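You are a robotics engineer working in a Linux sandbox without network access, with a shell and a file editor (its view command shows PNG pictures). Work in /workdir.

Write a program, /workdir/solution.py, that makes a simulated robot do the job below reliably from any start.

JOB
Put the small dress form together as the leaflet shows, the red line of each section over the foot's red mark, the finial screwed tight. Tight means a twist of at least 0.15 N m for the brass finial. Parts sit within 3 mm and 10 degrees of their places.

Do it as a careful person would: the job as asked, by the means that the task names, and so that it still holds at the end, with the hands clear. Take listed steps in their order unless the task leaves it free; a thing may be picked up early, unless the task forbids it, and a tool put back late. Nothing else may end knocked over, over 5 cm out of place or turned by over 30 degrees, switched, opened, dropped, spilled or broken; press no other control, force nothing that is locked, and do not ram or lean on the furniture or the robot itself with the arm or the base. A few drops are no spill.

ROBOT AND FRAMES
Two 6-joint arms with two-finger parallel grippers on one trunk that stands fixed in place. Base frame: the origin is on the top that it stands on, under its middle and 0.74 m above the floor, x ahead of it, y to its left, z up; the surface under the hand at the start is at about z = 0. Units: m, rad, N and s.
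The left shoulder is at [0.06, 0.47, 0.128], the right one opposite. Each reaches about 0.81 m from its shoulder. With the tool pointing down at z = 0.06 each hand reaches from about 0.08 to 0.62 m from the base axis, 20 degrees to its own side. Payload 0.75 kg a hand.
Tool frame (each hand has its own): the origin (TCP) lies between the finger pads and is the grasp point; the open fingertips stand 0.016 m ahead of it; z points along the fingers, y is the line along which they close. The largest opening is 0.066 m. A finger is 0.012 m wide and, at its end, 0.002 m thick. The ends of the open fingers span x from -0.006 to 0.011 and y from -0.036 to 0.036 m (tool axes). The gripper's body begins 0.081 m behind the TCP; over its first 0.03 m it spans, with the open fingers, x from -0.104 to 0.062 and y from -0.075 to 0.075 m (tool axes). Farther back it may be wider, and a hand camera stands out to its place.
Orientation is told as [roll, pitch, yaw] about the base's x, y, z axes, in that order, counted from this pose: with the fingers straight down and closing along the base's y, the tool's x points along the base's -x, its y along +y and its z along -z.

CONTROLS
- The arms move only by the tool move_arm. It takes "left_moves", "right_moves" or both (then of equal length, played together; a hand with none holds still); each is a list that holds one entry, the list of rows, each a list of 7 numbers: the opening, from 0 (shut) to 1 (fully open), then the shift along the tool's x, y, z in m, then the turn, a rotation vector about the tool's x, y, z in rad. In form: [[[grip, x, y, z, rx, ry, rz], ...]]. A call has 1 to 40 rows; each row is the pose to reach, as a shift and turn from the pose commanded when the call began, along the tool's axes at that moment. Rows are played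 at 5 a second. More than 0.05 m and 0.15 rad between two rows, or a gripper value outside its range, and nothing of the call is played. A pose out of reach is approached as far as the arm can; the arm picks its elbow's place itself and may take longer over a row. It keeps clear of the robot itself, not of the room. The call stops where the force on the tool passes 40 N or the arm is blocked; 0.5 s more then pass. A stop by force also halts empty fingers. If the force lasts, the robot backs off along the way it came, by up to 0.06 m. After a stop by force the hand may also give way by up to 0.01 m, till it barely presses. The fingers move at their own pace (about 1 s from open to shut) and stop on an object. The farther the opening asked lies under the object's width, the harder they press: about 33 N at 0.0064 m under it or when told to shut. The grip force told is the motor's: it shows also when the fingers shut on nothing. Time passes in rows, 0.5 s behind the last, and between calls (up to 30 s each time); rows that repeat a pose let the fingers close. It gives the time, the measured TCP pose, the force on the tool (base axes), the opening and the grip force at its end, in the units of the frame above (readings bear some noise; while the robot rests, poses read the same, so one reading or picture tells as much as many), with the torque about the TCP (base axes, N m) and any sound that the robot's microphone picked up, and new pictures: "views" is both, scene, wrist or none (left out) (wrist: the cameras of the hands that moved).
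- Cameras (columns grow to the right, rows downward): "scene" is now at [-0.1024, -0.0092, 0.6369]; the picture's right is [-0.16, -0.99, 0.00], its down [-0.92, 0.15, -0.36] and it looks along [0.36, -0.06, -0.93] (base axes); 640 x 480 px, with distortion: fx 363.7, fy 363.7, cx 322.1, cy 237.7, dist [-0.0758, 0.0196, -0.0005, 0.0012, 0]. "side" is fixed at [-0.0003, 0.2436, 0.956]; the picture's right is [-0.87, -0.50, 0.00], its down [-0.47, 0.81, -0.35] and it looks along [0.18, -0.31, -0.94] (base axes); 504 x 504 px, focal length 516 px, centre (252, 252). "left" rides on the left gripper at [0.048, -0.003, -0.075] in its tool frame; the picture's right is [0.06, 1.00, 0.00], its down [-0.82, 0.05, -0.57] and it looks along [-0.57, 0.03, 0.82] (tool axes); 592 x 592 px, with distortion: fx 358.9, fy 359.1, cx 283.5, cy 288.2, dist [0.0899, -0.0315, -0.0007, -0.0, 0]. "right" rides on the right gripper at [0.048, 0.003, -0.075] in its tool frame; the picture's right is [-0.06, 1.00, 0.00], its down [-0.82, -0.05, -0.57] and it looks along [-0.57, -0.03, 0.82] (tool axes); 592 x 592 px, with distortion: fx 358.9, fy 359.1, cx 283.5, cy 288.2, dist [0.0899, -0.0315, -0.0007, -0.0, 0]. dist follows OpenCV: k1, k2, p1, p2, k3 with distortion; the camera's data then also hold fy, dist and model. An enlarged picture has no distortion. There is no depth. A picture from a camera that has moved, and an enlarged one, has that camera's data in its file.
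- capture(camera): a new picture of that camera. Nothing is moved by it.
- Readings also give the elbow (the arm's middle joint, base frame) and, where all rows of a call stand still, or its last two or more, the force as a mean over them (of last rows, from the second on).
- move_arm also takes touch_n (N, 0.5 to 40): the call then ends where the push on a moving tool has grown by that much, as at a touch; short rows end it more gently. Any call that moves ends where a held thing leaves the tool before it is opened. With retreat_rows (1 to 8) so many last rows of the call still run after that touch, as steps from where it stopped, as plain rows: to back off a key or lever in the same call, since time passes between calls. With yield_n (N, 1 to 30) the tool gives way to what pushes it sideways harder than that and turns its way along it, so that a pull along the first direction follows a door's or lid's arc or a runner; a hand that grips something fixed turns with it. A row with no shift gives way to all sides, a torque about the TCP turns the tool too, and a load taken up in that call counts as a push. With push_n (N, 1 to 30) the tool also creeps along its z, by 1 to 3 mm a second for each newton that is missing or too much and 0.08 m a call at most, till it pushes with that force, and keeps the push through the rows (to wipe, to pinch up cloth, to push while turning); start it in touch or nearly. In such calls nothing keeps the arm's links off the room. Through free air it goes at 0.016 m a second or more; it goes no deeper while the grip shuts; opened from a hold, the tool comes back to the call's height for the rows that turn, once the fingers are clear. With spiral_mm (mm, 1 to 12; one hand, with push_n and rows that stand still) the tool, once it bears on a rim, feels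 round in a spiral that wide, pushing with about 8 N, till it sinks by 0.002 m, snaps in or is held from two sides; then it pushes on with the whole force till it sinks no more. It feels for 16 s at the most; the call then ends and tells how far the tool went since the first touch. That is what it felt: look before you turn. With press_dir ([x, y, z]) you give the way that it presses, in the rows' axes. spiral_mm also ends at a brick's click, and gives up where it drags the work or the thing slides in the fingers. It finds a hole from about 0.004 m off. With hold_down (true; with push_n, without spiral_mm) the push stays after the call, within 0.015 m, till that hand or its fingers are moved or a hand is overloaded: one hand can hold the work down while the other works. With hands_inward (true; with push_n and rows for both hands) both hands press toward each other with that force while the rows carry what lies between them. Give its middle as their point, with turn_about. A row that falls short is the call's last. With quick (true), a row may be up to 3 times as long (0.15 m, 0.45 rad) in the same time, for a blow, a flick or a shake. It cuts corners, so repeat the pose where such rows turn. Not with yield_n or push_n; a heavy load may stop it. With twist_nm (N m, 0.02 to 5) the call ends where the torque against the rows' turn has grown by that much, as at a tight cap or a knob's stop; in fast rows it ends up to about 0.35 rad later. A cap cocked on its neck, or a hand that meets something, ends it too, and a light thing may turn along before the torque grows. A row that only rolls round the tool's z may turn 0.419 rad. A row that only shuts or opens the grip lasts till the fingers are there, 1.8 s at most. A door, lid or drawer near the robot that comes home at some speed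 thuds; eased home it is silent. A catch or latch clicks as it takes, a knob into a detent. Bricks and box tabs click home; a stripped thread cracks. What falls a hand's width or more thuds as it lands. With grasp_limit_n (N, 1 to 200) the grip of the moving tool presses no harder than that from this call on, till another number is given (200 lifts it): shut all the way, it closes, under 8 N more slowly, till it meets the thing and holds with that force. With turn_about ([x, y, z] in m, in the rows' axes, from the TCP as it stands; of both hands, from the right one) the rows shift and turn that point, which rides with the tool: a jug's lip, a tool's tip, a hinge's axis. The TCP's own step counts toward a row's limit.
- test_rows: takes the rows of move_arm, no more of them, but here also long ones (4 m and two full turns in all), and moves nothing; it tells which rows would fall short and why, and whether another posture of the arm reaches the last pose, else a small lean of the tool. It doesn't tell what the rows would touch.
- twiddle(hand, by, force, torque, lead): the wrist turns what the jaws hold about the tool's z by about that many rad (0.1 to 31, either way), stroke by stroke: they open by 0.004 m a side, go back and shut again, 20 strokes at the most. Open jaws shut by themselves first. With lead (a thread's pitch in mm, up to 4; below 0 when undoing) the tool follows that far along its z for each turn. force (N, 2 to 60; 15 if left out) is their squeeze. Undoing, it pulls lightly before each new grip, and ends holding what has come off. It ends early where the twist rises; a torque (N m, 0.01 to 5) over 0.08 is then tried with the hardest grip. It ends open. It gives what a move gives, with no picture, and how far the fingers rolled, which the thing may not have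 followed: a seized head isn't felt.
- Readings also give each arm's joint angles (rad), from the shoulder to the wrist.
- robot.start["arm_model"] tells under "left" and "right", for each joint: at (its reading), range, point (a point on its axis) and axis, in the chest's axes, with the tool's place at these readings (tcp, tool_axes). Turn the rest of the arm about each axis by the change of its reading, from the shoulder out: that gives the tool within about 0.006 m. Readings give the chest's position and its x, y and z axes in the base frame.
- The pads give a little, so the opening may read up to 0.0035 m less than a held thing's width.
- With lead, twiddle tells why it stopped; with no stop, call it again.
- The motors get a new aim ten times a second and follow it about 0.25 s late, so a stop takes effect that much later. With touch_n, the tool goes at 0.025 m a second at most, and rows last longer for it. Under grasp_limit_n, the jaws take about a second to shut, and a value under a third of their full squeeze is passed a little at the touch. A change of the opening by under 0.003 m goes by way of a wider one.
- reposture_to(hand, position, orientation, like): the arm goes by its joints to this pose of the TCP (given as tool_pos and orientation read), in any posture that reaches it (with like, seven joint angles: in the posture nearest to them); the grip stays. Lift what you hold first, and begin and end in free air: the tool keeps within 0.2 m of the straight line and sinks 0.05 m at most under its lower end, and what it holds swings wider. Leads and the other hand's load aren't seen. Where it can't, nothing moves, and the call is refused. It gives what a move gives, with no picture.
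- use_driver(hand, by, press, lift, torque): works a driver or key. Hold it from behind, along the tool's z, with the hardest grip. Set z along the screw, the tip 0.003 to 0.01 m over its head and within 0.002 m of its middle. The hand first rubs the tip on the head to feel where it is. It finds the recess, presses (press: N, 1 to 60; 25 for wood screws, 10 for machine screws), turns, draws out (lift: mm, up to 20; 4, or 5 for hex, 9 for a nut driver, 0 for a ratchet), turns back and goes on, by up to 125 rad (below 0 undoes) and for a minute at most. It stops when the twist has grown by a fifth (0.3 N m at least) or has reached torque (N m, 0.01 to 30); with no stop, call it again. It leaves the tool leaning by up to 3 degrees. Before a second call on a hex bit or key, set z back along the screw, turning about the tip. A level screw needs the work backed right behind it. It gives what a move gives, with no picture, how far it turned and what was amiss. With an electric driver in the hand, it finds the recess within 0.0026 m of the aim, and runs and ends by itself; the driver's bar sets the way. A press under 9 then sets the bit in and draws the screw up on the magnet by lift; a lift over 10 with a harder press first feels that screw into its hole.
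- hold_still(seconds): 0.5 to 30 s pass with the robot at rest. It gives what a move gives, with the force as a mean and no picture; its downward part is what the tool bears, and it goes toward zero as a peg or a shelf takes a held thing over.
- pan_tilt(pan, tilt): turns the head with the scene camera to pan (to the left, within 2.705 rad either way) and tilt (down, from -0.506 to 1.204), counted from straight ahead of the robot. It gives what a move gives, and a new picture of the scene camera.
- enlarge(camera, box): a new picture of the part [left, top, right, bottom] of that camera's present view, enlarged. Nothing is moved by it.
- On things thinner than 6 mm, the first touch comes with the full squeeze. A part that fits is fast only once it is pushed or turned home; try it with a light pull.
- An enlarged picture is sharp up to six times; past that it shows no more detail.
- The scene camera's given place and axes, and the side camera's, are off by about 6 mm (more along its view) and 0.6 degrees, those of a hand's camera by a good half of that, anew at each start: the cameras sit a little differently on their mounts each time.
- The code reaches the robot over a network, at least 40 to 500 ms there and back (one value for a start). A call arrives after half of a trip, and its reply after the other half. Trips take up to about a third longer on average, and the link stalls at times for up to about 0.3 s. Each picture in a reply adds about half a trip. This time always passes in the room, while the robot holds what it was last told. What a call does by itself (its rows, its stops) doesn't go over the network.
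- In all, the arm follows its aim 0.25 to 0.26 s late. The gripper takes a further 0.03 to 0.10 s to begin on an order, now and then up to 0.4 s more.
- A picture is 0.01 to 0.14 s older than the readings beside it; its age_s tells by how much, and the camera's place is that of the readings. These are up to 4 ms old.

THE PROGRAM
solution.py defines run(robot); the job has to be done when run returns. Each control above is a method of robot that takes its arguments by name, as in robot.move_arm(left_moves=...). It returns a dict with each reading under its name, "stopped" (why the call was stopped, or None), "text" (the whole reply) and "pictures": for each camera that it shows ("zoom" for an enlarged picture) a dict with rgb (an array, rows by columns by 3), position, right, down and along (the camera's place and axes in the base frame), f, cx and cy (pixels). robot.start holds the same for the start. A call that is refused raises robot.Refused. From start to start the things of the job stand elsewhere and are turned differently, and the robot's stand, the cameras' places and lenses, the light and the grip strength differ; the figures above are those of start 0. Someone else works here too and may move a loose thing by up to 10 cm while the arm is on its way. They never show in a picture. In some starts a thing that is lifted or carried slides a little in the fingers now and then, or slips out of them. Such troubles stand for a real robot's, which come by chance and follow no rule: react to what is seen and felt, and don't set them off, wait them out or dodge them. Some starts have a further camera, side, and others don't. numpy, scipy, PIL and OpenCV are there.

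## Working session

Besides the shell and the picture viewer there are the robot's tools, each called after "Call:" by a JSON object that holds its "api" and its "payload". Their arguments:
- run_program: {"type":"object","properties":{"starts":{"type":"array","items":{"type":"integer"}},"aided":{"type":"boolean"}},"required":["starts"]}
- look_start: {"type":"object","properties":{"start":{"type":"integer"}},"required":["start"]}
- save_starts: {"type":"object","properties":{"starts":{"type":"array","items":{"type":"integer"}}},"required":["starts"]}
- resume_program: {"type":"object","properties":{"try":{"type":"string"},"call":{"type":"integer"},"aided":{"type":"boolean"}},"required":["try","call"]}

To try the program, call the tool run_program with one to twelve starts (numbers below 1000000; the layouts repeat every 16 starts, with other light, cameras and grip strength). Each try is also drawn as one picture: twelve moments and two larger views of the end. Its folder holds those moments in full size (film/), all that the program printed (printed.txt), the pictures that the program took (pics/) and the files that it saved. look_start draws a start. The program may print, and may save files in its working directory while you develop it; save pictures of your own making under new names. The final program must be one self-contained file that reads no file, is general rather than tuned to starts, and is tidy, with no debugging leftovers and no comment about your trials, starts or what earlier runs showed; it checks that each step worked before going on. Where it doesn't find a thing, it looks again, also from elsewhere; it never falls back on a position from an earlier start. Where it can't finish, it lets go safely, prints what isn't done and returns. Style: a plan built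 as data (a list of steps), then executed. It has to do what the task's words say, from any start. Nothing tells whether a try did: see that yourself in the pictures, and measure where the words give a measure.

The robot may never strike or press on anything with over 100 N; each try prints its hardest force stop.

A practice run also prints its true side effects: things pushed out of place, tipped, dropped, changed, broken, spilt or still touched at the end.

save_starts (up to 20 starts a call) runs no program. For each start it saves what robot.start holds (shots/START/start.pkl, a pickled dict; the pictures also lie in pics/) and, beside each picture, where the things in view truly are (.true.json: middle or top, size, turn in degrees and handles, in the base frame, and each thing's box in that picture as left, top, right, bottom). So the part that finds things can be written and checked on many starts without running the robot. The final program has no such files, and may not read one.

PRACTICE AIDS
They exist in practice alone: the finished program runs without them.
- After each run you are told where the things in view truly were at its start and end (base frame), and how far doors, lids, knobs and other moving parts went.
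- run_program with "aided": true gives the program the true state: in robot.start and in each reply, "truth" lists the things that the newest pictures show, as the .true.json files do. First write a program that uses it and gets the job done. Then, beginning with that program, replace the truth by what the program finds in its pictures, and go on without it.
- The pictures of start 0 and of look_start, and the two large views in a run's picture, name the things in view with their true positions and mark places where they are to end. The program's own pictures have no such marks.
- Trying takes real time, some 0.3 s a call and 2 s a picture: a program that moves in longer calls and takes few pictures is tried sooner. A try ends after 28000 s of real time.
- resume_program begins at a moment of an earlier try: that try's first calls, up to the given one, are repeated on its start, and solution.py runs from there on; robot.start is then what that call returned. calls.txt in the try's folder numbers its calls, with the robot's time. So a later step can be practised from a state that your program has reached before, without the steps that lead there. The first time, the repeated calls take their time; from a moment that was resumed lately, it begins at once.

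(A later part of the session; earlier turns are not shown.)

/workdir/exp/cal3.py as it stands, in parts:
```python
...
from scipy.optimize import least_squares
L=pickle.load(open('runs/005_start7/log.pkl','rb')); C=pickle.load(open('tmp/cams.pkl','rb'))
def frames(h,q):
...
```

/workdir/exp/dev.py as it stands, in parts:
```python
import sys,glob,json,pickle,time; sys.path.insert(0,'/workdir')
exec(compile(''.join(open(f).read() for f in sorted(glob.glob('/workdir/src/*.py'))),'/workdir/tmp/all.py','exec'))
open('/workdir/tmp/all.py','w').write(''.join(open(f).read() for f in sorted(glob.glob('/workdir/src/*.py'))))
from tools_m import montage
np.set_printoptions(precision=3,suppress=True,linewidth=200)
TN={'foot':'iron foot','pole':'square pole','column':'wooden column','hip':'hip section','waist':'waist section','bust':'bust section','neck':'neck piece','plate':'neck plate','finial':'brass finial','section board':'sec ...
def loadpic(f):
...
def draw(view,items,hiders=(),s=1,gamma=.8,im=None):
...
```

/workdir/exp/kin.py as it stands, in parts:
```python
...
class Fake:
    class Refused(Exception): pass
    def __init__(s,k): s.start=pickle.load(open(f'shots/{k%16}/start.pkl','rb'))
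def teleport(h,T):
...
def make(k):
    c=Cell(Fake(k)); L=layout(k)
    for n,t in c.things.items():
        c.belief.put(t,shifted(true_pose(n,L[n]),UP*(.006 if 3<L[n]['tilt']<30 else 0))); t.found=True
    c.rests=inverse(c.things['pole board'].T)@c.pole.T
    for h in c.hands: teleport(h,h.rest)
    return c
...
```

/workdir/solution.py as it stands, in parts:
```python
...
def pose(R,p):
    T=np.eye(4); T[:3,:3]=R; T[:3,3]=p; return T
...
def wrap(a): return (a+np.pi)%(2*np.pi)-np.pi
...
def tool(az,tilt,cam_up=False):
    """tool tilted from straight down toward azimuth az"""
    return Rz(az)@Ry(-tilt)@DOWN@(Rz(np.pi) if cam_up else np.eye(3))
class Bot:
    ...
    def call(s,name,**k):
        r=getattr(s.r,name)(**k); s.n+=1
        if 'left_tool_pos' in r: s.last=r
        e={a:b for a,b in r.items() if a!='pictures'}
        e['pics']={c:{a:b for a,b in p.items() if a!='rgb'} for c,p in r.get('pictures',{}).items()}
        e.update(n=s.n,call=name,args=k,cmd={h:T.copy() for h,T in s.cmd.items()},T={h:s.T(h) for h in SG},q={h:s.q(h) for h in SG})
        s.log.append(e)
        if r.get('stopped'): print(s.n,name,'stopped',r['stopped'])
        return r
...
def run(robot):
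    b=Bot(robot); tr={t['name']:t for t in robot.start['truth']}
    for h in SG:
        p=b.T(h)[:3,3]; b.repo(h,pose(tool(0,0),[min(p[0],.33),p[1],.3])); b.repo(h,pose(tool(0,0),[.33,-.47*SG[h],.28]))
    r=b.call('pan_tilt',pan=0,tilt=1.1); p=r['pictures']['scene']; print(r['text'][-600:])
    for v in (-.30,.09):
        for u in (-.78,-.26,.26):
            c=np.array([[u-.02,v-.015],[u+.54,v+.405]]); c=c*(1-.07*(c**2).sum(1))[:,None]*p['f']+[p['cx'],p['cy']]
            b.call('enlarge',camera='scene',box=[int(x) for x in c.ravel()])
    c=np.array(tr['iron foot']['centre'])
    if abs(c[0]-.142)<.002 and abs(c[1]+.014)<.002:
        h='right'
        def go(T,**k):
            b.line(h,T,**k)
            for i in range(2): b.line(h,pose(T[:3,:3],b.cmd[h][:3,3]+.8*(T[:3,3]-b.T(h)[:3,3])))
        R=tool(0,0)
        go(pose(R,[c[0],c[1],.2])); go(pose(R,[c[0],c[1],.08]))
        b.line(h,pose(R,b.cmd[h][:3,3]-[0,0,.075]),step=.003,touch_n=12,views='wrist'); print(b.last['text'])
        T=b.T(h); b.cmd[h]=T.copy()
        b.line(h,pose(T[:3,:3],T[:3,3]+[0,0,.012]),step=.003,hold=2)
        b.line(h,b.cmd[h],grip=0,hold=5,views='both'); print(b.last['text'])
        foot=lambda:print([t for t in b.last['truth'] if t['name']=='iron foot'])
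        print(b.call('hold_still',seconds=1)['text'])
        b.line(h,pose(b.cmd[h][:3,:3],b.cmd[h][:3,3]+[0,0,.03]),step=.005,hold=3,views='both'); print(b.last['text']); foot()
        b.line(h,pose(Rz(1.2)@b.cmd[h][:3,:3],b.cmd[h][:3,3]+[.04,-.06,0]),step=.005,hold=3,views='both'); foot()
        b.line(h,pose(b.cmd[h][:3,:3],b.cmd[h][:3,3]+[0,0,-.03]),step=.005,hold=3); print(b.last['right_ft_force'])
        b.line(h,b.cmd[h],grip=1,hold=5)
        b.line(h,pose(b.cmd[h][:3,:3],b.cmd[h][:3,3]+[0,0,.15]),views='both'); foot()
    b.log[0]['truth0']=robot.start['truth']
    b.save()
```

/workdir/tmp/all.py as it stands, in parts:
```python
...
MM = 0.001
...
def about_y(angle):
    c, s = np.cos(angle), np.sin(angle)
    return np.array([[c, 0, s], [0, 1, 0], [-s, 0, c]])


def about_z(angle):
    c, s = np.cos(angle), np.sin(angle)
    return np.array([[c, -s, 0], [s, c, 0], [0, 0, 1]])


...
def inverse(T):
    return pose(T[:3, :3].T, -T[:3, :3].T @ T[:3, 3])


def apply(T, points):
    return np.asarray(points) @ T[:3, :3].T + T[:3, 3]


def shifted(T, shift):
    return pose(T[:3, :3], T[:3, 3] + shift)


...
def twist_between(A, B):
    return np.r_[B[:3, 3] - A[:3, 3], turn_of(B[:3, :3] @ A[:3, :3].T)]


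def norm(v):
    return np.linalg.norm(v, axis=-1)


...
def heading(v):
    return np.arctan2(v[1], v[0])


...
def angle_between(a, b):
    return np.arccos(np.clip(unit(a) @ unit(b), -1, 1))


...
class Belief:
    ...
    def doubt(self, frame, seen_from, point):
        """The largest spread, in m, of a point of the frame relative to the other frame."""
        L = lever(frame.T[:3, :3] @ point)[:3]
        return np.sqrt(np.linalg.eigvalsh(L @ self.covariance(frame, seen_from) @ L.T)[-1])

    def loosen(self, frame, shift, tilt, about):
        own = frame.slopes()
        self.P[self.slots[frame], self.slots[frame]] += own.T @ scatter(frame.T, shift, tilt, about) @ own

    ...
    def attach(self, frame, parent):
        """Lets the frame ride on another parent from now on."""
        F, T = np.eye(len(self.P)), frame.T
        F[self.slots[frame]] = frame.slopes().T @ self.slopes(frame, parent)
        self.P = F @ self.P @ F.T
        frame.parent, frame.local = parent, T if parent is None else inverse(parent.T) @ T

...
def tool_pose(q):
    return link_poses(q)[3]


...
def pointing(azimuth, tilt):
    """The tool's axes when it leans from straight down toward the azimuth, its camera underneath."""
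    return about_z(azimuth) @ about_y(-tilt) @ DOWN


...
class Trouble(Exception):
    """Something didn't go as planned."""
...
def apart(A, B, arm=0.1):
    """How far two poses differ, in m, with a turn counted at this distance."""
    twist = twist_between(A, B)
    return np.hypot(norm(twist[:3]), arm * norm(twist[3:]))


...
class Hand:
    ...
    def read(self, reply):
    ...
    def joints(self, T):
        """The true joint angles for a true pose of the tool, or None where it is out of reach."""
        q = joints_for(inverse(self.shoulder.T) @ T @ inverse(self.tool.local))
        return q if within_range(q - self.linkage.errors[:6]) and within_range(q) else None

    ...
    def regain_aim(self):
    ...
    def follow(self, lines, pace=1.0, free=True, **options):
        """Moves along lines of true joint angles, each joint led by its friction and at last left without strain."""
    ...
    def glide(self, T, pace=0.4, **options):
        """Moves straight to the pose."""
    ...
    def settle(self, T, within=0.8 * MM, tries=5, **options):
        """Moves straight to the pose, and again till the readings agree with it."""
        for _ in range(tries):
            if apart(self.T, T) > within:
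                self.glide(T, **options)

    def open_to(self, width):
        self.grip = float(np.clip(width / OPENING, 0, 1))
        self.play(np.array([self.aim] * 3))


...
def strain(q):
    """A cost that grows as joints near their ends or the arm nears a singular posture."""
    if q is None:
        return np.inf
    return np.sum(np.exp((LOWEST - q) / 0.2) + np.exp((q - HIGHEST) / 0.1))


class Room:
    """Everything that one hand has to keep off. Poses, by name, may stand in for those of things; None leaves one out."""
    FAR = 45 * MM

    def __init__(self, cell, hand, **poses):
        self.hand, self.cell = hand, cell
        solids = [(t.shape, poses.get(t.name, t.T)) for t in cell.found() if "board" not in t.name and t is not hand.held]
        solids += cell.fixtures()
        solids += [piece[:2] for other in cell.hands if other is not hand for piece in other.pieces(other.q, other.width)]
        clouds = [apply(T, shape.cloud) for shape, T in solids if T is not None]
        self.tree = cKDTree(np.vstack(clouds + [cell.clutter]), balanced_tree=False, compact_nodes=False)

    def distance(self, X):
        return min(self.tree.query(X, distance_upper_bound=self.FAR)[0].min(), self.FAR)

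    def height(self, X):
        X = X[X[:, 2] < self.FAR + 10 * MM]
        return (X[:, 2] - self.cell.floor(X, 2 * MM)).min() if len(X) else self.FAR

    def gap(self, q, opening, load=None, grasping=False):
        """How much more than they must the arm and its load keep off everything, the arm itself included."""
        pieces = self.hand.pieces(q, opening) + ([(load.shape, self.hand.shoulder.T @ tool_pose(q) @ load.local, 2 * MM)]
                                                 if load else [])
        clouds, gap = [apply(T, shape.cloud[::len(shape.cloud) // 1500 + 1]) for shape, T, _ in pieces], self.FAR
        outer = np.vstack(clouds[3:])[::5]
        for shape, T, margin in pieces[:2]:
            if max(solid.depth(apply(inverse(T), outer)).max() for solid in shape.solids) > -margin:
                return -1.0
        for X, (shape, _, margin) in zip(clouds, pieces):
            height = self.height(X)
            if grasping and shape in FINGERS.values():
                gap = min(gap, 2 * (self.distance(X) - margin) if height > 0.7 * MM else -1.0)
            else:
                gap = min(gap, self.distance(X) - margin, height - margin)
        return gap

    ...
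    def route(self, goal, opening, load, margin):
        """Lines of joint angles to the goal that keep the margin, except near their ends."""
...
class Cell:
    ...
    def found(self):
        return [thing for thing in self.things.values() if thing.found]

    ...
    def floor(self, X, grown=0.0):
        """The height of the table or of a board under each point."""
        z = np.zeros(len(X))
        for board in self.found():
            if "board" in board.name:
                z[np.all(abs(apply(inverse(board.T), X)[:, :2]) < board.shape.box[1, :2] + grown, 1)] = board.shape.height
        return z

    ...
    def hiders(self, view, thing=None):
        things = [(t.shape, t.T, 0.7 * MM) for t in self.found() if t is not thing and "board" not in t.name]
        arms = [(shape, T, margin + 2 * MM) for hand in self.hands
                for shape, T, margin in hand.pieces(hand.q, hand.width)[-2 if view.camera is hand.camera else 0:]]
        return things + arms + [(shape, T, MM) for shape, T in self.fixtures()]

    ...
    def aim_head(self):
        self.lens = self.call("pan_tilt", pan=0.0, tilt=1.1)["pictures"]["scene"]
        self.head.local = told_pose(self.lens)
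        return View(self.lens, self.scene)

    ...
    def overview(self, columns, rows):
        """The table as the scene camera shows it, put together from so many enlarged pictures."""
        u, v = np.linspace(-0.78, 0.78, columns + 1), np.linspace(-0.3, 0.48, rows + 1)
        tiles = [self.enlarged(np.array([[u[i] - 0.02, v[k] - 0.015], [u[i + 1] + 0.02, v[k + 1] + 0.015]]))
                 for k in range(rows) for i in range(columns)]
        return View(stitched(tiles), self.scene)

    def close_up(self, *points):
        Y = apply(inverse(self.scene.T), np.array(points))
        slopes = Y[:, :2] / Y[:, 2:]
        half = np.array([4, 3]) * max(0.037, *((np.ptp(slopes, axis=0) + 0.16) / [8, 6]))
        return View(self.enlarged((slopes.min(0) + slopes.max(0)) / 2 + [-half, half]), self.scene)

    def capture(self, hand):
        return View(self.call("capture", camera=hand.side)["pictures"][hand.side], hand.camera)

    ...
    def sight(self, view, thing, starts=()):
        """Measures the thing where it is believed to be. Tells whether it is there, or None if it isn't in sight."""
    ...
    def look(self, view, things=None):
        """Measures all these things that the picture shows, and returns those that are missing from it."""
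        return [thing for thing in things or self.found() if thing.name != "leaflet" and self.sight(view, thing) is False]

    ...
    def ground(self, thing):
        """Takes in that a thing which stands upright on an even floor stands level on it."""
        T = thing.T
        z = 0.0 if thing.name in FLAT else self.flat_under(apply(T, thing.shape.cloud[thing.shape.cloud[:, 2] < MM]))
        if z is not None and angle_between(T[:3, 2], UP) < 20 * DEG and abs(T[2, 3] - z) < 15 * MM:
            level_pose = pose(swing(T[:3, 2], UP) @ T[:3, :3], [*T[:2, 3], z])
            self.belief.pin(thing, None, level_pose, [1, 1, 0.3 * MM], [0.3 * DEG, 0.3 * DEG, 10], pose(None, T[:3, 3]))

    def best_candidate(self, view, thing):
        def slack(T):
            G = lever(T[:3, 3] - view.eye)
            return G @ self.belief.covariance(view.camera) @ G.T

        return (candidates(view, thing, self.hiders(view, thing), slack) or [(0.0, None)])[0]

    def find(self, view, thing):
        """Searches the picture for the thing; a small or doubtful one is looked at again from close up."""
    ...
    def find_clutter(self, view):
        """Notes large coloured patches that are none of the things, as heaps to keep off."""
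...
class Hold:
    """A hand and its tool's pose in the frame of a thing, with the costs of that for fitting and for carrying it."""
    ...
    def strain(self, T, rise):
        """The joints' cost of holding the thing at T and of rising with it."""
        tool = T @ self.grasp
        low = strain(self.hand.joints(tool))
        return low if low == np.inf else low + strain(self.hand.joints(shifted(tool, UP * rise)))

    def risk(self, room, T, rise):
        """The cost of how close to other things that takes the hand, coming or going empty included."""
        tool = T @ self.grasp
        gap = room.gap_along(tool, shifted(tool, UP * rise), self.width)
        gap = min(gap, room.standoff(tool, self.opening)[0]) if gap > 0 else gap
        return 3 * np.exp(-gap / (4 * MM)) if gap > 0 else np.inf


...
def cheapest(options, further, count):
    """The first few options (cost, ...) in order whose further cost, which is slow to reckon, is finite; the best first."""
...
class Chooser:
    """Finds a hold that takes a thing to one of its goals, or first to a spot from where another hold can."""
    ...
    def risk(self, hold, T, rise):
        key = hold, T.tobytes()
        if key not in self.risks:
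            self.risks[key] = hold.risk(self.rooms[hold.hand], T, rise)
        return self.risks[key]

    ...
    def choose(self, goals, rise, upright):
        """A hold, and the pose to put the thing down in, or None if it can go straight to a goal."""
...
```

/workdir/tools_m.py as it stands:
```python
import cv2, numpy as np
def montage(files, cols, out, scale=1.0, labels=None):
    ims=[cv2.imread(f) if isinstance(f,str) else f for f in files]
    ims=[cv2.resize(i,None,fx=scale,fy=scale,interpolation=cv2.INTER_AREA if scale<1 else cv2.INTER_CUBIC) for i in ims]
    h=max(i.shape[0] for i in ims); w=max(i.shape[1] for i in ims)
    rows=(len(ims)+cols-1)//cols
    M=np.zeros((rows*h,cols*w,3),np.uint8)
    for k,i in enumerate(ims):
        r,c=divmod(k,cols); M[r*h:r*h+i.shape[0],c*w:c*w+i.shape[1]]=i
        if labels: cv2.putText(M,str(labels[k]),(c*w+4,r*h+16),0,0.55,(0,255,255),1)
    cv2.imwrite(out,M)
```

```bash
cd /workdir && export LC_ALL=C OMP_NUM_THREADS=1 && cat > src/m_work.py <<'E'


# ---------------------------------------------------------------- looking, taking and putting down

class Worker:
    """The robot's plain skills."""

    def __init__(self, robot):
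        self.cell = Cell(robot)
        self.belief, self.things, self.hands = self.cell.belief, self.cell.things, self.cell.hands

    def travel(self, hand, T):
        """Goes there round everything, giving the more room the less the arm is known."""
        goal = hand.joints(T)
        if goal is None:
            raise Trouble(f"the {hand.side} hand can't reach that far")
        margin = 16 * MM + min(self.belief.doubt(hand.tool, self.cell.foot, np.zeros(3)), 20 * MM)
        hand.follow(Room(self.cell, hand).route(goal, hand.width, hand.held, margin))

    def withdraw(self, hand):
        if apart(hand.T, hand.rest) > 50 * MM:
            self.travel(hand, hand.rest)
        hand.regain_aim()

    def clear_view(self):
        """Draws both hands up and back from the table before anything is known of it."""
        for hand in self.hands:
            hand.regain_aim()
            hand.follow([np.linspace(hand.q, hand.joints(hand.rest), 25)])

    def survey(self):
        cell, plain = self.cell, self.cell.aim_head()
        view = cell.overview(3, 2)
        for thing in self.things.values():
            cell.find(plain if thing.name == "leaflet" else view, thing)
        if cell.pole.found and self.things["pole board"].found:
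            cell.rests = inverse(self.things["pole board"].T) @ cell.pole.T
        cell.find_clutter(plain)

    def viewpoints(self, hand, point, distance, azimuths):
        """Tool poses, with room around them, from which the hand's camera looks at the point along those azimuths."""
        room = Room(self.cell, hand)
        margin = 20 * MM + self.belief.doubt(hand.tool, self.cell.foot, np.zeros(3)) / 2
        for azimuth, tilt in itertools.product(azimuths, (0, 25 * DEG, -25 * DEG)):
            R = pointing(azimuth, tilt)
            T = pose(R, point - R @ apply(hand.mount, UP * distance))
            q = hand.joints(T)
            if strain(q) < 0.7 and room.gap(q, OPENING) > min(margin, 28 * MM):
                yield T

    def view_from(self, hand, T):
        self.travel(hand, T)
        return self.cell.look(self.cell.capture(hand))

    def calibrate(self, hand):
        """Shows the things to the hand's camera from postures far apart, which teaches the arm's errors."""
        cell, visited = self.cell, []
        near = sorted((t for t in cell.found() if t.name in GRIPS), key=lambda t: norm(t.middle - hand.base[:3, 3]))
        for rank, thing in enumerate([cell.foot, near[0], cell.foot, near[1], near[2]]):
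            facing = heading(thing.middle - hand.base[:3, 3])
            azimuths = facing + np.arange(-4, 5) * 30 * DEG * (rank > 0)
            options = list(self.viewpoints(hand, thing.middle, 0.24 if rank else 0.32, np.unique(azimuths)))
            if options:
                T = max(options, key=lambda T: min((norm(hand.joints(T) - q) for q in visited), default=0))
                self.view_from(hand, T)
                visited.append(hand.q)
        self.withdraw(hand)

    def confirm_front(self, thing):
        """Looks at the side where the red line should be, unless enough of it has been seen."""
        for hand in sorted(self.hands, key=lambda hand: norm(thing.middle - hand.base[:3, 3])):
            if len(thing.shape.red) and thing.front < 25:
                azimuths = heading(thing.T[:3, 1]) + np.array([0, 180, 35, -35, 145, -145]) * DEG
                for T in itertools.islice(self.viewpoints(hand, thing.middle, 0.22, azimuths), 1):
                    self.view_from(hand, T)
                    self.withdraw(hand)

    def check_table(self):
        """Makes sure that all things lie where they are believed to, and finds those that don't."""
        cell = self.cell
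        missing = cell.look(cell.overview(2, 1))
        if missing or len(cell.found()) < len(self.things):
            view = cell.overview(3, 2)
            for thing in missing and cell.look(view, missing):
                thing.found = False
            for thing in self.things.values():
                if not thing.found and thing.name != "leaflet":
                    cell.find(view, thing)

    def approach(self, hold, thing):
        """Brings the open hand round the thing, after a look at it from near by."""
        hand = hold.hand

        def standoff():
            gap, T = Room(self.cell, hand, **{thing.name: None}).standoff(thing.T @ hold.grasp, hold.opening)
            if gap <= 0:
                raise Trouble(f"there is no room to take the {thing.name}")
            return T

        hand.open_to(hold.opening)
        self.travel(hand, standoff())
        view = self.cell.capture(hand)
        if not self.cell.sight(view, thing):
            raise Trouble(f"the {thing.name} isn't where it was")
        self.cell.look(view, [other for other in self.cell.found() if other is not thing])
        hand.settle(standoff(), 1.5 * MM, 3)
        hand.settle(thing.T @ hold.grasp, 0.8 * MM, 4)

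    def pick(self, hold, thing, lift):
        hand = hold.hand
        self.approach(hold, thing)
        hand.open_to(0)
        if not -9 * MM < hand.width - hold.width < 4 * MM:
            raise Trouble(f"the fingers closed to {hand.width / MM:.0f} mm on the {thing.name}")
        self.belief.attach(thing, hand.tool)
        hand.held = thing
        self.belief.loosen(thing, 1.5 * MM, 3 * DEG, hand.T)
        hand.glide(shifted(hand.T, UP * lift))
        self.check_hold(hand)

    def check_hold(self, hand):
        """Measures how the thing sits in the fingers, where it may have slid. Returns the picture."""
        thing, view = hand.held, self.cell.capture(hand)
        self.belief.loosen(thing, np.array([1, 0.3, 1]) * MM, np.array([0.5, 1.5, 0.5]) * DEG, hand.T)
        if not self.cell.sight(view, thing):
            self.belief.loosen(thing, np.array([8, 1, 8]) * MM, np.array([3, 15, 5]) * DEG, hand.T)
            starts = [hand.T @ pose(about_y(a * DEG)) @ thing.local for a in (-30, -20, -10, 10, 20, 30)]
            if not self.cell.sight(view, thing, starts):
                raise Trouble(f"the {thing.name} isn't seen in the fingers")
        return view

    def let_go(self, hand, parent=None):
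        """Opens the fingers and backs away from the thing."""
        thing, opening = hand.held, min(OPENING, hand.width + 18 * MM)
        hand.open_to(opening)
        if thing:
            self.belief.attach(thing, parent)
            self.belief.loosen(thing, 1.5 * MM, 3 * DEG, thing.T)
            hand.held = None
        gap, T = Room(self.cell, hand, **({thing.name: None} if thing else {})).standoff(hand.T, opening)
        hand.glide(T if gap > 0 else shifted(hand.T, -hand.T[:3, 2] * 40 * MM))

    def set_down(self, hand, T):
        thing = hand.held
        self.travel(hand, shifted(T, UP * Chooser.LIFT) @ inverse(thing.local))
        view = self.check_hold(hand)
        self.cell.look(view, [other for other in self.cell.found() if other is not thing])
        hand.settle(shifted(T, UP * 5 * MM) @ inverse(thing.local), 1.5 * MM, 2)
        hand.glide(shifted(T, -UP * 0.5 * MM) @ inverse(thing.local), 0.15, free=False)
        self.let_go(hand)
        self.cell.sight(self.cell.capture(hand), thing)
        self.cell.ground(thing)
E
cat > src/p_form.py <<'E'


# ---------------------------------------------------------------- the dress form

@dataclass
class Joint:
    """A part, what it goes onto, and the heights in mm on that at which its underside enters and comes to rest."""
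    part: str
    base: str
    entry: float
    seat: float


STUD_TIP = 272.3


class Builder(Worker):
    def goals(self, joint):
        """The poses in which the part sits right."""
        base, foot = self.things[joint.base], self.cell.foot
        goals = [base.T @ pose(about_z(k * np.pi / 2), UP * joint.seat * MM) for k in range(4)]
        return [T for T in goals if not len(SHAPES[joint.part].red) or T[:3, 0] @ foot.T[:3, 0] > 0.7]

    def rise(self, joint):
        """How high over its seat the part is brought before it is lined up."""
        return (joint.entry - joint.seat + (11 if joint.part == "finial" else 20)) * MM

    def seated(self, joint):
        thing = self.things[joint.part]
        misses = [twist_between(goal, thing.T) for goal in self.goals(joint)]
        return thing.found and any(norm(m[:2]) < 3 * MM and abs(m[2]) < 2 * MM and norm(m[3:]) < 9 * DEG for m in misses)

    def loosen_stand(self, amount):
        """Allows for the foot having slid and the pole having rocked in it."""
        foot, pole = self.cell.foot, self.cell.pole
        self.belief.loosen(foot, np.array([1, 1, 0.05]) * amount * MM, np.array([0.1, 0.1, 0.7]) * amount * DEG, foot.T)
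        if pole.parent is foot:
            self.belief.loosen(pole, 0.1 * MM, np.array([0.25, 0.25, 1]) * amount * DEG, foot.T @ pose(None, UP * 0.04))

    def stack(self):
        """The foot and what has been put on it."""
        return [t for t in self.cell.found() if t is self.cell.foot or t.parent in (self.cell.foot, self.cell.pole)]

    def line_up(self, hand, joint, from_head):
        """Measures the held part and what it goes onto."""
        cell, base = self.cell, self.things[joint.base]
        views = [self.check_hold(hand)]
        if from_head:
            views.append(cell.close_up(hand.held.middle, apply(base.T, UP * (joint.entry - 25) * MM)))
        seen = []
        for view in views:
            seen += [cell.sight(view, thing) for thing in self.stack() if thing is base]
            cell.look(view, [t for t in self.stack() if t is not base] + [hand.held] * (view.camera is cell.scene))
        if False in seen and True not in seen:
            raise Trouble(f"the {base.name} isn't where it was")

    def bring_over(self, hand, joint):
        """Brings the held part just over its entry. Returns the tool's pose as a function of its height over the seat."""
        thing, base, rise = hand.held, self.things[joint.base], self.rise(joint)
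        hold, room = Hold(hand, inverse(thing.local), hand.width), Room(self.cell, hand)
        options = cheapest([(hold.strain(goal, rise), goal) for goal in self.goals(joint)],
                           lambda goal: hold.risk(room, goal, rise), 4)
        if not options:
            raise Trouble(f"the {thing.name} can't be fitted as it is held")
        seat, entry = inverse(base.T) @ options[0][1], (joint.entry - joint.seat) * MM

        def tool_at(height):
            return base.T @ shifted(seat, UP * height) @ inverse(thing.local)

        self.travel(hand, tool_at(rise))
        self.line_up(hand, joint, from_head=True)
        hand.settle(tool_at(entry + 8 * MM), 1.5 * MM, 2)
        self.line_up(hand, joint, from_head=False)
        hand.settle(tool_at(entry + 4 * MM), 0.7 * MM, 5)
        return tool_at

    def slide_on(self, hand, joint):
        thing, base, entry = hand.held, self.things[joint.base], (joint.entry - joint.seat) * MM
        tool_at = self.bring_over(hand, joint)
        if entry > 28 * MM:
            hand.glide(tool_at(entry - 20 * MM), 0.15, free=False)
            self.loosen_stand(1)
            self.line_up(hand, joint, from_head=False)
        hand.glide(tool_at(-0.5 * MM), 0.3, free=False)
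        self.let_go(hand, base)
        self.loosen_stand(2)
        self.cell.look(self.cell.capture(hand), self.stack())

    def fetch(self, joint):
        """Takes the part in a hold that can fit it, putting it down between holds as needed. Returns the hand."""
        thing = self.things[joint.part]
        for _ in range(4):
            self.check_table()
            if not thing.found:
                raise Trouble(f"the {thing.name} isn't found")
            self.confirm_front(thing)
            hold, spot = Chooser(self.cell, thing).choose(self.goals(joint), self.rise(joint), thing.name == "finial")
            self.pick(hold, thing, Chooser.LIFT)
            if spot is None:
                return hold.hand
            self.set_down(hold.hand, spot)
            self.withdraw(hold.hand)
        raise Trouble(f"no good hold on the {thing.name} was reached")

    def fit_part(self, joint):
        hand = self.fetch(joint)
        self.slide_on(hand, joint)
        self.withdraw(hand)
        print(joint.part, self.seated(joint))
E
cat > src/z_plan.py <<'E'


# ---------------------------------------------------------------- the plan

JOINTS = [Joint("pole", "foot", 40, 10)] + [
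    Joint(part, "pole", STUD_TIP, seat)
    for part, seat in (("column", 34), ("hip", 70), ("waist", 120), ("bust", 162), ("neck", 233), ("plate", 253))]


def run(robot):
    builder = Builder(robot)
    builder.clear_view()
    builder.survey()
    for hand in builder.hands:
        builder.calibrate(hand)
    for joint in JOINTS[:3]:
        builder.fit_part(joint)
E
cat > exp/wrap.py <<'E'


# ================================================================ development only
import pickle, time, traceback, sys
_LOG = {'replies': [], 'lines': []}
_T0 = time.time()
_TN={'foot':'iron foot','pole':'square pole','column':'wooden column','hip':'hip section','waist':'waist section','bust':'bust section','neck':'neck piece','plate':'neck plate','finial':'brass finial'}
def note(*a):
    _LOG['lines'].append('%3d ' % len(_LOG['replies']) + ' '.join(str(x) for x in a))
def _strip(r):
    return {k: ({c: {a: b for a, b in p.items() if a != 'rgb'} for c, p in v.items()} if k == 'pictures' else v) for k, v in r.items()}
def _f(v, s=1000, d=1): return '(' + ' '.join('%.*f' % (d, x * s) for x in np.ravel(v)) + ')'
def _tw(t): return _f(t[:3]) + _f(t[3:], 57.3)
class Recorder:
    def __init__(s, robot):
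        s._r, s.start, s.Refused = robot, robot.start, robot.Refused
        _LOG['start'] = _strip(robot.start)
    def __getattr__(s, name):
        def call(**k):
            try: r = getattr(s._r, name)(**k)
            except s.Refused as e:
                _LOG['replies'].append((name, k, {'refused': str(e)})); note(name, 'REFUSED', e); raise
            _LOG['replies'].append((name, k, _strip(r)))
            if r.get('stopped'): note(name, 'STOPPED', r['stopped'])
            if 'sound' in r.get('text', '').lower(): note('SOUND', [l for l in r['text'].split('\n') if 'sound' in l.lower()])
            return r
        return call
def _spy(cls, name, before=None, after=None):
    f = getattr(cls, name)
    def g(*a, **k):
        c = before(*a, **k) if before else None
        r = f(*a, **k)
        if after: after(c, r, *a, **k)
        return r
    setattr(cls, name, g)
_last = {}
def _fit_after(c, r, *a, **k): _last.setdefault('fits', []).append(r)
_spy(View, 'fit', after=_fit_after)
def _sight_before(cell, view, thing, *a, **k):
    _last['fits'] = []; return inverse(view.camera.T) @ thing.T, cell.belief.doubt(thing, view.camera, thing.shape.middle)
def _sight_after(c, r, cell, view, thing, *a, **k):
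    if _last['fits']:
        b = max(_last['fits'], key=lambda s: s.share); M = pose(None, thing.shape.middle)
        note('   see', 'scene' if view.camera is cell.scene else 'hand', thing.name, r, '%.2f n%d d%.1f' % (b.share, b.count, c[1] * 1000), _tw(twist_between(view.camera.T @ c[0] @ M, (thing.T if r else b.T) @ M)))
_spy(Cell, 'sight', _sight_before, _sight_after)
_spy(Cell, 'find', after=lambda c, r, cell, view, t: note('  find', t.name, t.found, _f(t.middle, d=0), 'tilt %.0f' % (angle_between(t.T[:3, 2], UP) / DEG)))
_spy(Cell, 'best_candidate', after=lambda c, r, cell, view, t: note('   cand', t.name, '%.2f' % r[0]))
def _follow_after(c, r, hand, lines, *a, **k):
    note('  move', hand.side, len(lines), 'to', _f(hand.T[:3, 3], d=0), 'err', _tw(twist_between(hand.shoulder.T @ tool_pose(lines[-1][-1]) @ hand.tool.local, hand.T)), 'F', _f(_LOG['replies'][-1][2][hand.side + '_ft_force'], 1, 0))
_spy(Hand, 'follow', after=_follow_after)
_spy(Hand, 'open_to', after=lambda c, r, hand, w: note('  grip', hand.side, '%.1f -> %.1f' % (w * 1000, hand.width * 1000)))
_spy(Chooser, 'choose', after=lambda c, r, ch, *a, **k: note(' choose', ch.thing.name, r[0].hand.side, 'angle %.0f' % (np.degrees(np.arccos(-r[0].grasp[2, 2])) * np.sign(1e-9 - r[0].grasp[2, 0])), _f(r[0].grasp[:3, 3]), 'direct' if r[1] is None else _f(r[1][:3, 3], d=0)))
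for _c in (Worker, Builder):
    for _n in list(vars(_c)):
        if callable(vars(_c)[_n]) and _n not in ('__init__', 'travel', 'viewpoints', 'goals', 'rise', 'stack', 'loosen_stand', 'seated', 'view_from', 'withdraw') and not isinstance(vars(_c)[_n], (staticmethod, type)):
            _spy(_c, _n, before=lambda self, *a, _n=_n, **k: (_last.update(builder=self), note(_n.upper(), *[getattr(x, 'name', getattr(x, 'side', getattr(x, 'part', ''))) for x in a], '%.0fs' % (time.time() - _T0))))
_init = Trouble.__init__
Trouble.__init__ = lambda self, *a: (note('TROUBLE', *a), _init(self, *a))[1]
_run = run
def run(robot):
    try: _run(Recorder(robot))
    except Exception as e:
        note(traceback.format_exc()); print('EXC', repr(e)[:300])
        if getattr(robot, 'replay', False): raise
    finally:
        if not getattr(robot, 'replay', False):
            open('notes.txt', 'w').write('\n'.join(_LOG['lines']) + '\n'); pickle.dump(_LOG, open('log.pkl', 'wb'))
            print('calls', len(_LOG['replies']), 'real %.0fs' % (time.time() - _T0), 'cpu %.0fs' % time.process_time(), 'troubles', sum('TROUBLE' in l for l in _LOG['lines']))
E
cat > build.sh <<'E'
#!/bin/sh
export LC_ALL=C
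if [ "$1" = final ]; then cat src/*.py > solution.py; else cat src/*.py $1 exp/wrap.py > solution.py; fi
python -m py_compile solution.py
E
./build.sh
```

```text
(no output)
```

Call:
{"api": "run_program", "payload": {"starts": [1,11], "aided": true}}

```text
start 1: the program crashed; ended at 35 s after 15 calls; force stops 0; side effects: none; picture: runs/008_start1/film.png
truly, at the start (base frame, m): iron foot middle [0.19, -0.076, 0.02], turned -91.0 degrees; square pole middle [0.17, -0.336, 0.028], turned 94.0 degrees; wooden column middle [0.328, -0.132, 0.018], turned 52.0 degrees; hip section middle [0.345, 0.112, 0.031], turned -9.0 degrees; waist section middle [0.154, 0.091, 0.029], turned -9.0 degrees; bust section middle [0.074, 0.333, 0.036], turned -153.0 degrees; neck piece middle [0.11, -0.255, 0.018], turned 14.0 degrees; neck plate middle [0.24, 0.051, 0.005], turned -119.0 degrees; brass finial middle [0.074, -0.076, 0.015], turned 180.0 degrees; pink scarf middle [0.395, 0.408, 0.018], its own corners [[0.434, 0.383, 0.001], [0.495, 0.49, 0.001], [0.3, 0.501, 0.001], [0.266, 0.341, 0.001]], 37% lying open; yellow t-shirt middle [0.372, -0.544, 0.009], its own corners (two of the hem, then the upper outer ends) [[0.438, -0.423, 0.002], [0.431, -0.425, 0.016], [0.509, -0.525, 0.009], [0.518, -0.535, 0.01]], the middle of its top edge [0.276, -0.447, 0.023], 32% lying open; dress form leaflet middle [0.528, -0.174, 0.133], turned -110.0 degrees; pole board middle [0.167, -0.276, 0.011], turned -86.0 degrees; section board middle [0.203, 0.171, 0.004], turned -97.0 degrees
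truly, at the end (base frame, m): iron foot middle [0.19, -0.076, 0.02], turned -91.0 degrees; square pole middle [0.17, -0.336, 0.028], turned 94.0 degrees; wooden column middle [0.328, -0.132, 0.018], turned 52.0 degrees; hip section middle [0.345, 0.112, 0.031], turned -9.0 degrees; waist section middle [0.154, 0.091, 0.029], turned -9.0 degrees; bust section middle [0.074, 0.333, 0.036], turned -153.0 degrees; neck piece middle [0.11, -0.255, 0.018], turned 14.0 degrees; neck plate middle [0.24, 0.051, 0.005], turned -119.0 degrees; brass finial middle [0.074, -0.076, 0.015], turned 180.0 degrees; pink scarf middle [0.395, 0.408, 0.018], its own corners [[0.434, 0.383, 0.001], [0.495, 0.49, 0.001], [0.3, 0.501, 0.001], [0.266, 0.341, 0.001]], 37% lying open; yellow t-shirt middle [0.372, -0.544, 0.009], its own corners (two of the hem, then the upper outer ends) [[0.438, -0.423, 0.002], [0.431, -0.425, 0.016], [0.509, -0.525, 0.009], [0.518, -0.535, 0.01]], the middle of its top edge [0.276, -0.447, 0.023], 32% lying open; pole board middle [0.167, -0.276, 0.011], turned -86.0 degrees; dress form leaflet middle [0.528, -0.174, 0.133], turned -110.0 degrees; section board middle [0.203, 0.171, 0.004], turned -97.0 degrees
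EXC Trouble('the left hand has no free way')
Traceback (most recent call last):
  File "solution.py", line 1833, in run
    try: _run(Recorder(robot))
         ~~~~^^^^^^^^^^^^^^^^^
  File "solution.py", line 1770, in run
    builder.calibrate(hand)
    ~~~~~~~~~~~~~~~~~^^^^^^
  File "solution.py", line 1804, in g
    r = f(*a, **k)
  File "solution.py", line 1559, in calibrate
    self.view_from(hand, T)
    ~~~~~~~~~~~~~~^^^^^^^^^
  File "solution.py", line 1546, in view_from
    self.travel(hand, T)
    ~~~~~~~~~~~^^^^^^^^^
  File "solution.py", line 1512, in travel
    hand.follow(Room(self.cell, hand).route(goal, hand.width, hand.held, margin))
                ~~~~~~~~~~~~~~~~~~~~~~~~~~~^^^^^^^^^^^^^^^^^^^^^^^^^^^^^^^^^^^^^
  File "solution.py", line 1144, in route
    raise Trouble(f"the {hand.side} hand has no free way")
<run_path>.Trouble: the left hand has no free way

start 11: the program crashed; ended at 33 s after 15 calls; force stops 0; side effects: none; picture: runs/008_start11/film.png
truly, at the start (base frame, m): iron foot middle [0.181, -0.022, 0.02], turned -117.0 degrees; square pole middle [0.156, -0.34, 0.028], turned 90.0 degrees; wooden column middle [0.016, -0.184, 0.022], turned 124.0 degrees; hip section middle [0.312, -0.036, 0.025], turned -82.0 degrees; waist section middle [0.026, 0.123, 0.029], turned -112.0 degrees; bust section middle [0.155, 0.152, 0.044], turned 160.0 degrees; neck piece middle [0.323, -0.208, 0.01], turned 143.0 degrees; neck plate middle [0.297, 0.227, 0.013], turned 158.0 degrees; brass finial middle [0.17, -0.137, 0.015], turned -9.0 degrees; pink scarf middle [0.395, 0.408, 0.018], its own corners [[0.434, 0.383, 0.001], [0.495, 0.49, 0.001], [0.3, 0.501, 0.001], [0.266, 0.341, 0.001]], 37% lying open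; yellow t-shirt middle [0.372, -0.544, 0.009], its own corners (two of the hem, then the upper outer ends) [[0.438, -0.423, 0.002], [0.431, -0.425, 0.016], [0.509, -0.525, 0.009], [0.518, -0.535, 0.01]], the middle of its top edge [0.276, -0.447, 0.023], 32% lying open; dress form leaflet middle [0.49, -0.185, 0.133], turned -96.0 degrees; pole board middle [0.158, -0.28, 0.011], turned -90.0 degrees; section board middle [0.163, 0.186, 0.004], turned -92.0 degrees
truly, at the end (base frame, m): iron foot middle [0.181, -0.022, 0.02], turned -117.0 degrees; square pole middle [0.156, -0.34, 0.028], turned 90.0 degrees; wooden column middle [0.016, -0.184, 0.022], turned 124.0 degrees; hip section middle [0.312, -0.036, 0.025], turned -82.0 degrees; waist section middle [0.026, 0.123, 0.029], turned -112.0 degrees; bust section middle [0.155, 0.152, 0.044], turned 160.0 degrees; neck piece middle [0.323, -0.208, 0.01], turned 143.0 degrees; neck plate middle [0.297, 0.227, 0.013], turned 158.0 degrees; brass finial middle [0.17, -0.137, 0.015], turned -9.0 degrees; pink scarf middle [0.395, 0.408, 0.018], its own corners [[0.434, 0.383, 0.001], [0.495, 0.49, 0.001], [0.3, 0.501, 0.001], [0.266, 0.341, 0.001]], 37% lying open; yellow t-shirt middle [0.372, -0.544, 0.009], its own corners (two of the hem, then the upper outer ends) [[0.438, -0.423, 0.002], [0.431, -0.425, 0.016], [0.509, -0.525, 0.009], [0.518, -0.535, 0.01]], the middle of its top edge [0.276, -0.447, 0.023], 32% lying open; pole board middle [0.158, -0.28, 0.011], turned -90.0 degrees; dress form leaflet middle [0.49, -0.185, 0.133], turned -96.0 degrees; section board middle [0.163, 0.186, 0.004], turned -92.0 degrees
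EXC Trouble('the left hand has no free way')
Traceback (most recent call last):
  File "solution.py", line 1833, in run
    try: _run(Recorder(robot))
         ~~~~^^^^^^^^^^^^^^^^^
  File "solution.py", line 1770, in run
    builder.calibrate(hand)
    ~~~~~~~~~~~~~~~~~^^^^^^
  File "solution.py", line 1804, in g
    r = f(*a, **k)
  File "solution.py", line 1559, in calibrate
    self.view_from(hand, T)
    ~~~~~~~~~~~~~~^^^^^^^^^
  File "solution.py", line 1546, in view_from
    self.travel(hand, T)
    ~~~~~~~~~~~^^^^^^^^^
  File "solution.py", line 1512, in travel
    hand.follow(Room(self.cell, hand).route(goal, hand.width, hand.held, margin))
                ~~~~~~~~~~~~~~~~~~~~~~~~~~~^^^^^^^^^^^^^^^^^^^^^^^^^^^^^^^^^^^^^
  File "solution.py", line 1144, in route
    raise Trouble(f"the {hand.side} hand has no free way")
<run_path>.Trouble: the left hand has no free way
```

```bash
cd /workdir && export LC_ALL=C OMP_NUM_THREADS=1 && python - <<'E'
p='/workdir/src/i_room.py'; s=open(p).read()
s=s.replace('''    def distance(self, X):
        return min(self.tree.query(X, distance_upper_bound=self.FAR)[0].min(), self.FAR)

    def height(self, X):
        X = X[X[:, 2] < self.FAR + 10 * MM]
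        return (X[:, 2] - self.cell.floor(X, 2 * MM)).min() if len(X) else self.FAR
''','''    def distance(self, X, margin):
        return self.tree.query(X, distance_upper_bound=self.FAR + margin)[0].min() - margin

    def height(self, X):
        X = X[X[:, 2] < 2 * self.FAR]
        return (X[:, 2] - self.cell.floor(X, 2 * MM)).min(initial=np.inf)
''')
s=s.replace("2 * (self.distance(X) - margin) if","2 * self.distance(X, margin) if").replace("self.distance(X) - margin, height","self.distance(X, margin), height")
s=s.replace("FAR = 45 * MM","FAR = 38 * MM")
open(p,'w').write(s)
p='/workdir/exp/wrap.py'; s=open(p).read()
s=s.replace("getattr(robot, 'replay', False)","(type(robot).__name__ == 'Replay')")
open(p,'w').write(s)
E
cat > exp/replay.py <<'E'
# usage: R=replay('runs/xxx',stop=N)  -> runs the present source on the logged replies up to call N; builder in _last['builder']
import sys,glob,json,pickle,os; sys.path.insert(0,'/workdir')
_src=''.join(open(f).read() for f in sorted(glob.glob('/workdir/src/*.py')))
if os.environ.get('OLD'): _src=open(os.environ['OLD']+'/solution.py').read()
else: _src+=(open(os.environ['EXTRA']).read() if os.environ.get('EXTRA') else '')+open('/workdir/exp/wrap.py').read()
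open('/workdir/tmp/all.py','w').write(_src); exec(compile(_src,'/workdir/tmp/all.py','exec'))
exec('from tools_m'+open('/workdir/exp/dev.py').read().split('from tools_m')[1])
class Stop(BaseException): pass
class Replay:
    class Refused(Exception): pass
    def __init__(s,d,stop):
        s.d,s.stop,s.n=d,stop,0; s.log=pickle.load(open(d+'/log.pkl','rb')); s.start=s.fill(s.log['start'],0)
    def fill(s,r,n):
        for c,p in r.get('pictures',{}).items(): p['rgb']=cv2.imread('%s/pics/%03d_%s.png'%(s.d,n,c))[:,:,::-1].copy()
        return r
    def __getattr__(s,name):
        def call(**k):
            if s.n>=min(s.stop,len(s.log['replies'])): raise Stop
            nm,kk,r=s.log['replies'][s.n]; s.n+=1
            if nm!=name or k.keys()!=kk.keys(): print('DIVERGED at',s.n,nm,name); raise Stop
            if 'refused' in r: s.skipped=s.__dict__.get('skipped',0)+1; raise s.Refused(r['refused'])
            return s.fill(r,s.n-s.__dict__.get('skipped',0))
        return call
VIEWS=[]
_spy(View,'__init__',after=lambda c,r,v,*a:(VIEWS.append(v),VIEWS.__delitem__(slice(0,-4))))
def replay(d,stop=10**6):
    try: run(Replay(d,stop))
    except Stop: pass
    return _last['builder']
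def overlay(b,view,s=1):
    c=b.cell; im=None
    for t in c.found(): im=draw(view,[(t.shape,t.T)],c.hiders(view,t),s,im=im)
    return im
E
./build.sh
```

```text
(no output)
```

Call:
{"api": "run_program", "payload": {"starts": [11], "aided": true}}

```text
start 11: the program ran to its end; ended at 270 s after 103 calls; force stops 0; side effects: none; picture: runs/009_start11/film.png
truly, at the start (base frame, m): iron foot middle [0.181, -0.022, 0.02], turned -117.0 degrees; square pole middle [0.156, -0.34, 0.028], turned 90.0 degrees; wooden column middle [0.016, -0.184, 0.022], turned 124.0 degrees; hip section middle [0.312, -0.036, 0.025], turned -82.0 degrees; waist section middle [0.026, 0.123, 0.029], turned -112.0 degrees; bust section middle [0.155, 0.152, 0.044], turned 160.0 degrees; neck piece middle [0.323, -0.208, 0.01], turned 143.0 degrees; neck plate middle [0.297, 0.227, 0.013], turned 158.0 degrees; brass finial middle [0.17, -0.137, 0.015], turned -9.0 degrees; pink scarf middle [0.395, 0.408, 0.018], its own corners [[0.434, 0.383, 0.001], [0.495, 0.49, 0.001], [0.3, 0.501, 0.001], [0.266, 0.341, 0.001]], 37% lying open; yellow t-shirt middle [0.372, -0.544, 0.009], its own corners (two of the hem, then the upper outer ends) [[0.438, -0.423, 0.002], [0.431, -0.425, 0.016], [0.509, -0.525, 0.009], [0.518, -0.535, 0.01]], the middle of its top edge [0.276, -0.447, 0.023], 32% lying open; dress form leaflet middle [0.49, -0.185, 0.133], turned -96.0 degrees; pole board middle [0.158, -0.28, 0.011], turned -90.0 degrees; section board middle [0.163, 0.186, 0.004], turned -92.0 degrees
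truly, at the end (base frame, m): iron foot middle [0.181, -0.022, 0.02], turned -117.0 degrees; square pole middle [0.181, -0.023, 0.146], turned -117.0 degrees; wooden column middle [0.052, -0.045, 0.016], turned 60.0 degrees; hip section middle [0.312, -0.036, 0.025], turned -82.0 degrees; waist section middle [0.026, 0.123, 0.029], turned -112.0 degrees; bust section middle [0.155, 0.152, 0.044], turned 160.0 degrees; neck piece middle [0.323, -0.208, 0.01], turned 143.0 degrees; neck plate middle [0.297, 0.227, 0.013], turned 158.0 degrees; brass finial middle [0.17, -0.137, 0.015], turned -9.0 degrees; pink scarf middle [0.395, 0.408, 0.018], its own corners [[0.434, 0.383, 0.001], [0.495, 0.49, 0.001], [0.3, 0.501, 0.001], [0.266, 0.341, 0.001]], 37% lying open; pole board middle [0.159, -0.279, 0.011], turned -90.0 degrees; dress form leaflet middle [0.49, -0.185, 0.133], turned -96.0 degrees; section board middle [0.163, 0.186, 0.004], turned -92.0 degrees
pole True
EXC Trouble('the right hand was stopped in row 12 (right hand): the held thing left the tool; the commanded pose is now the measured one')
calls 103 real 356s cpu 49s troubles 1
```

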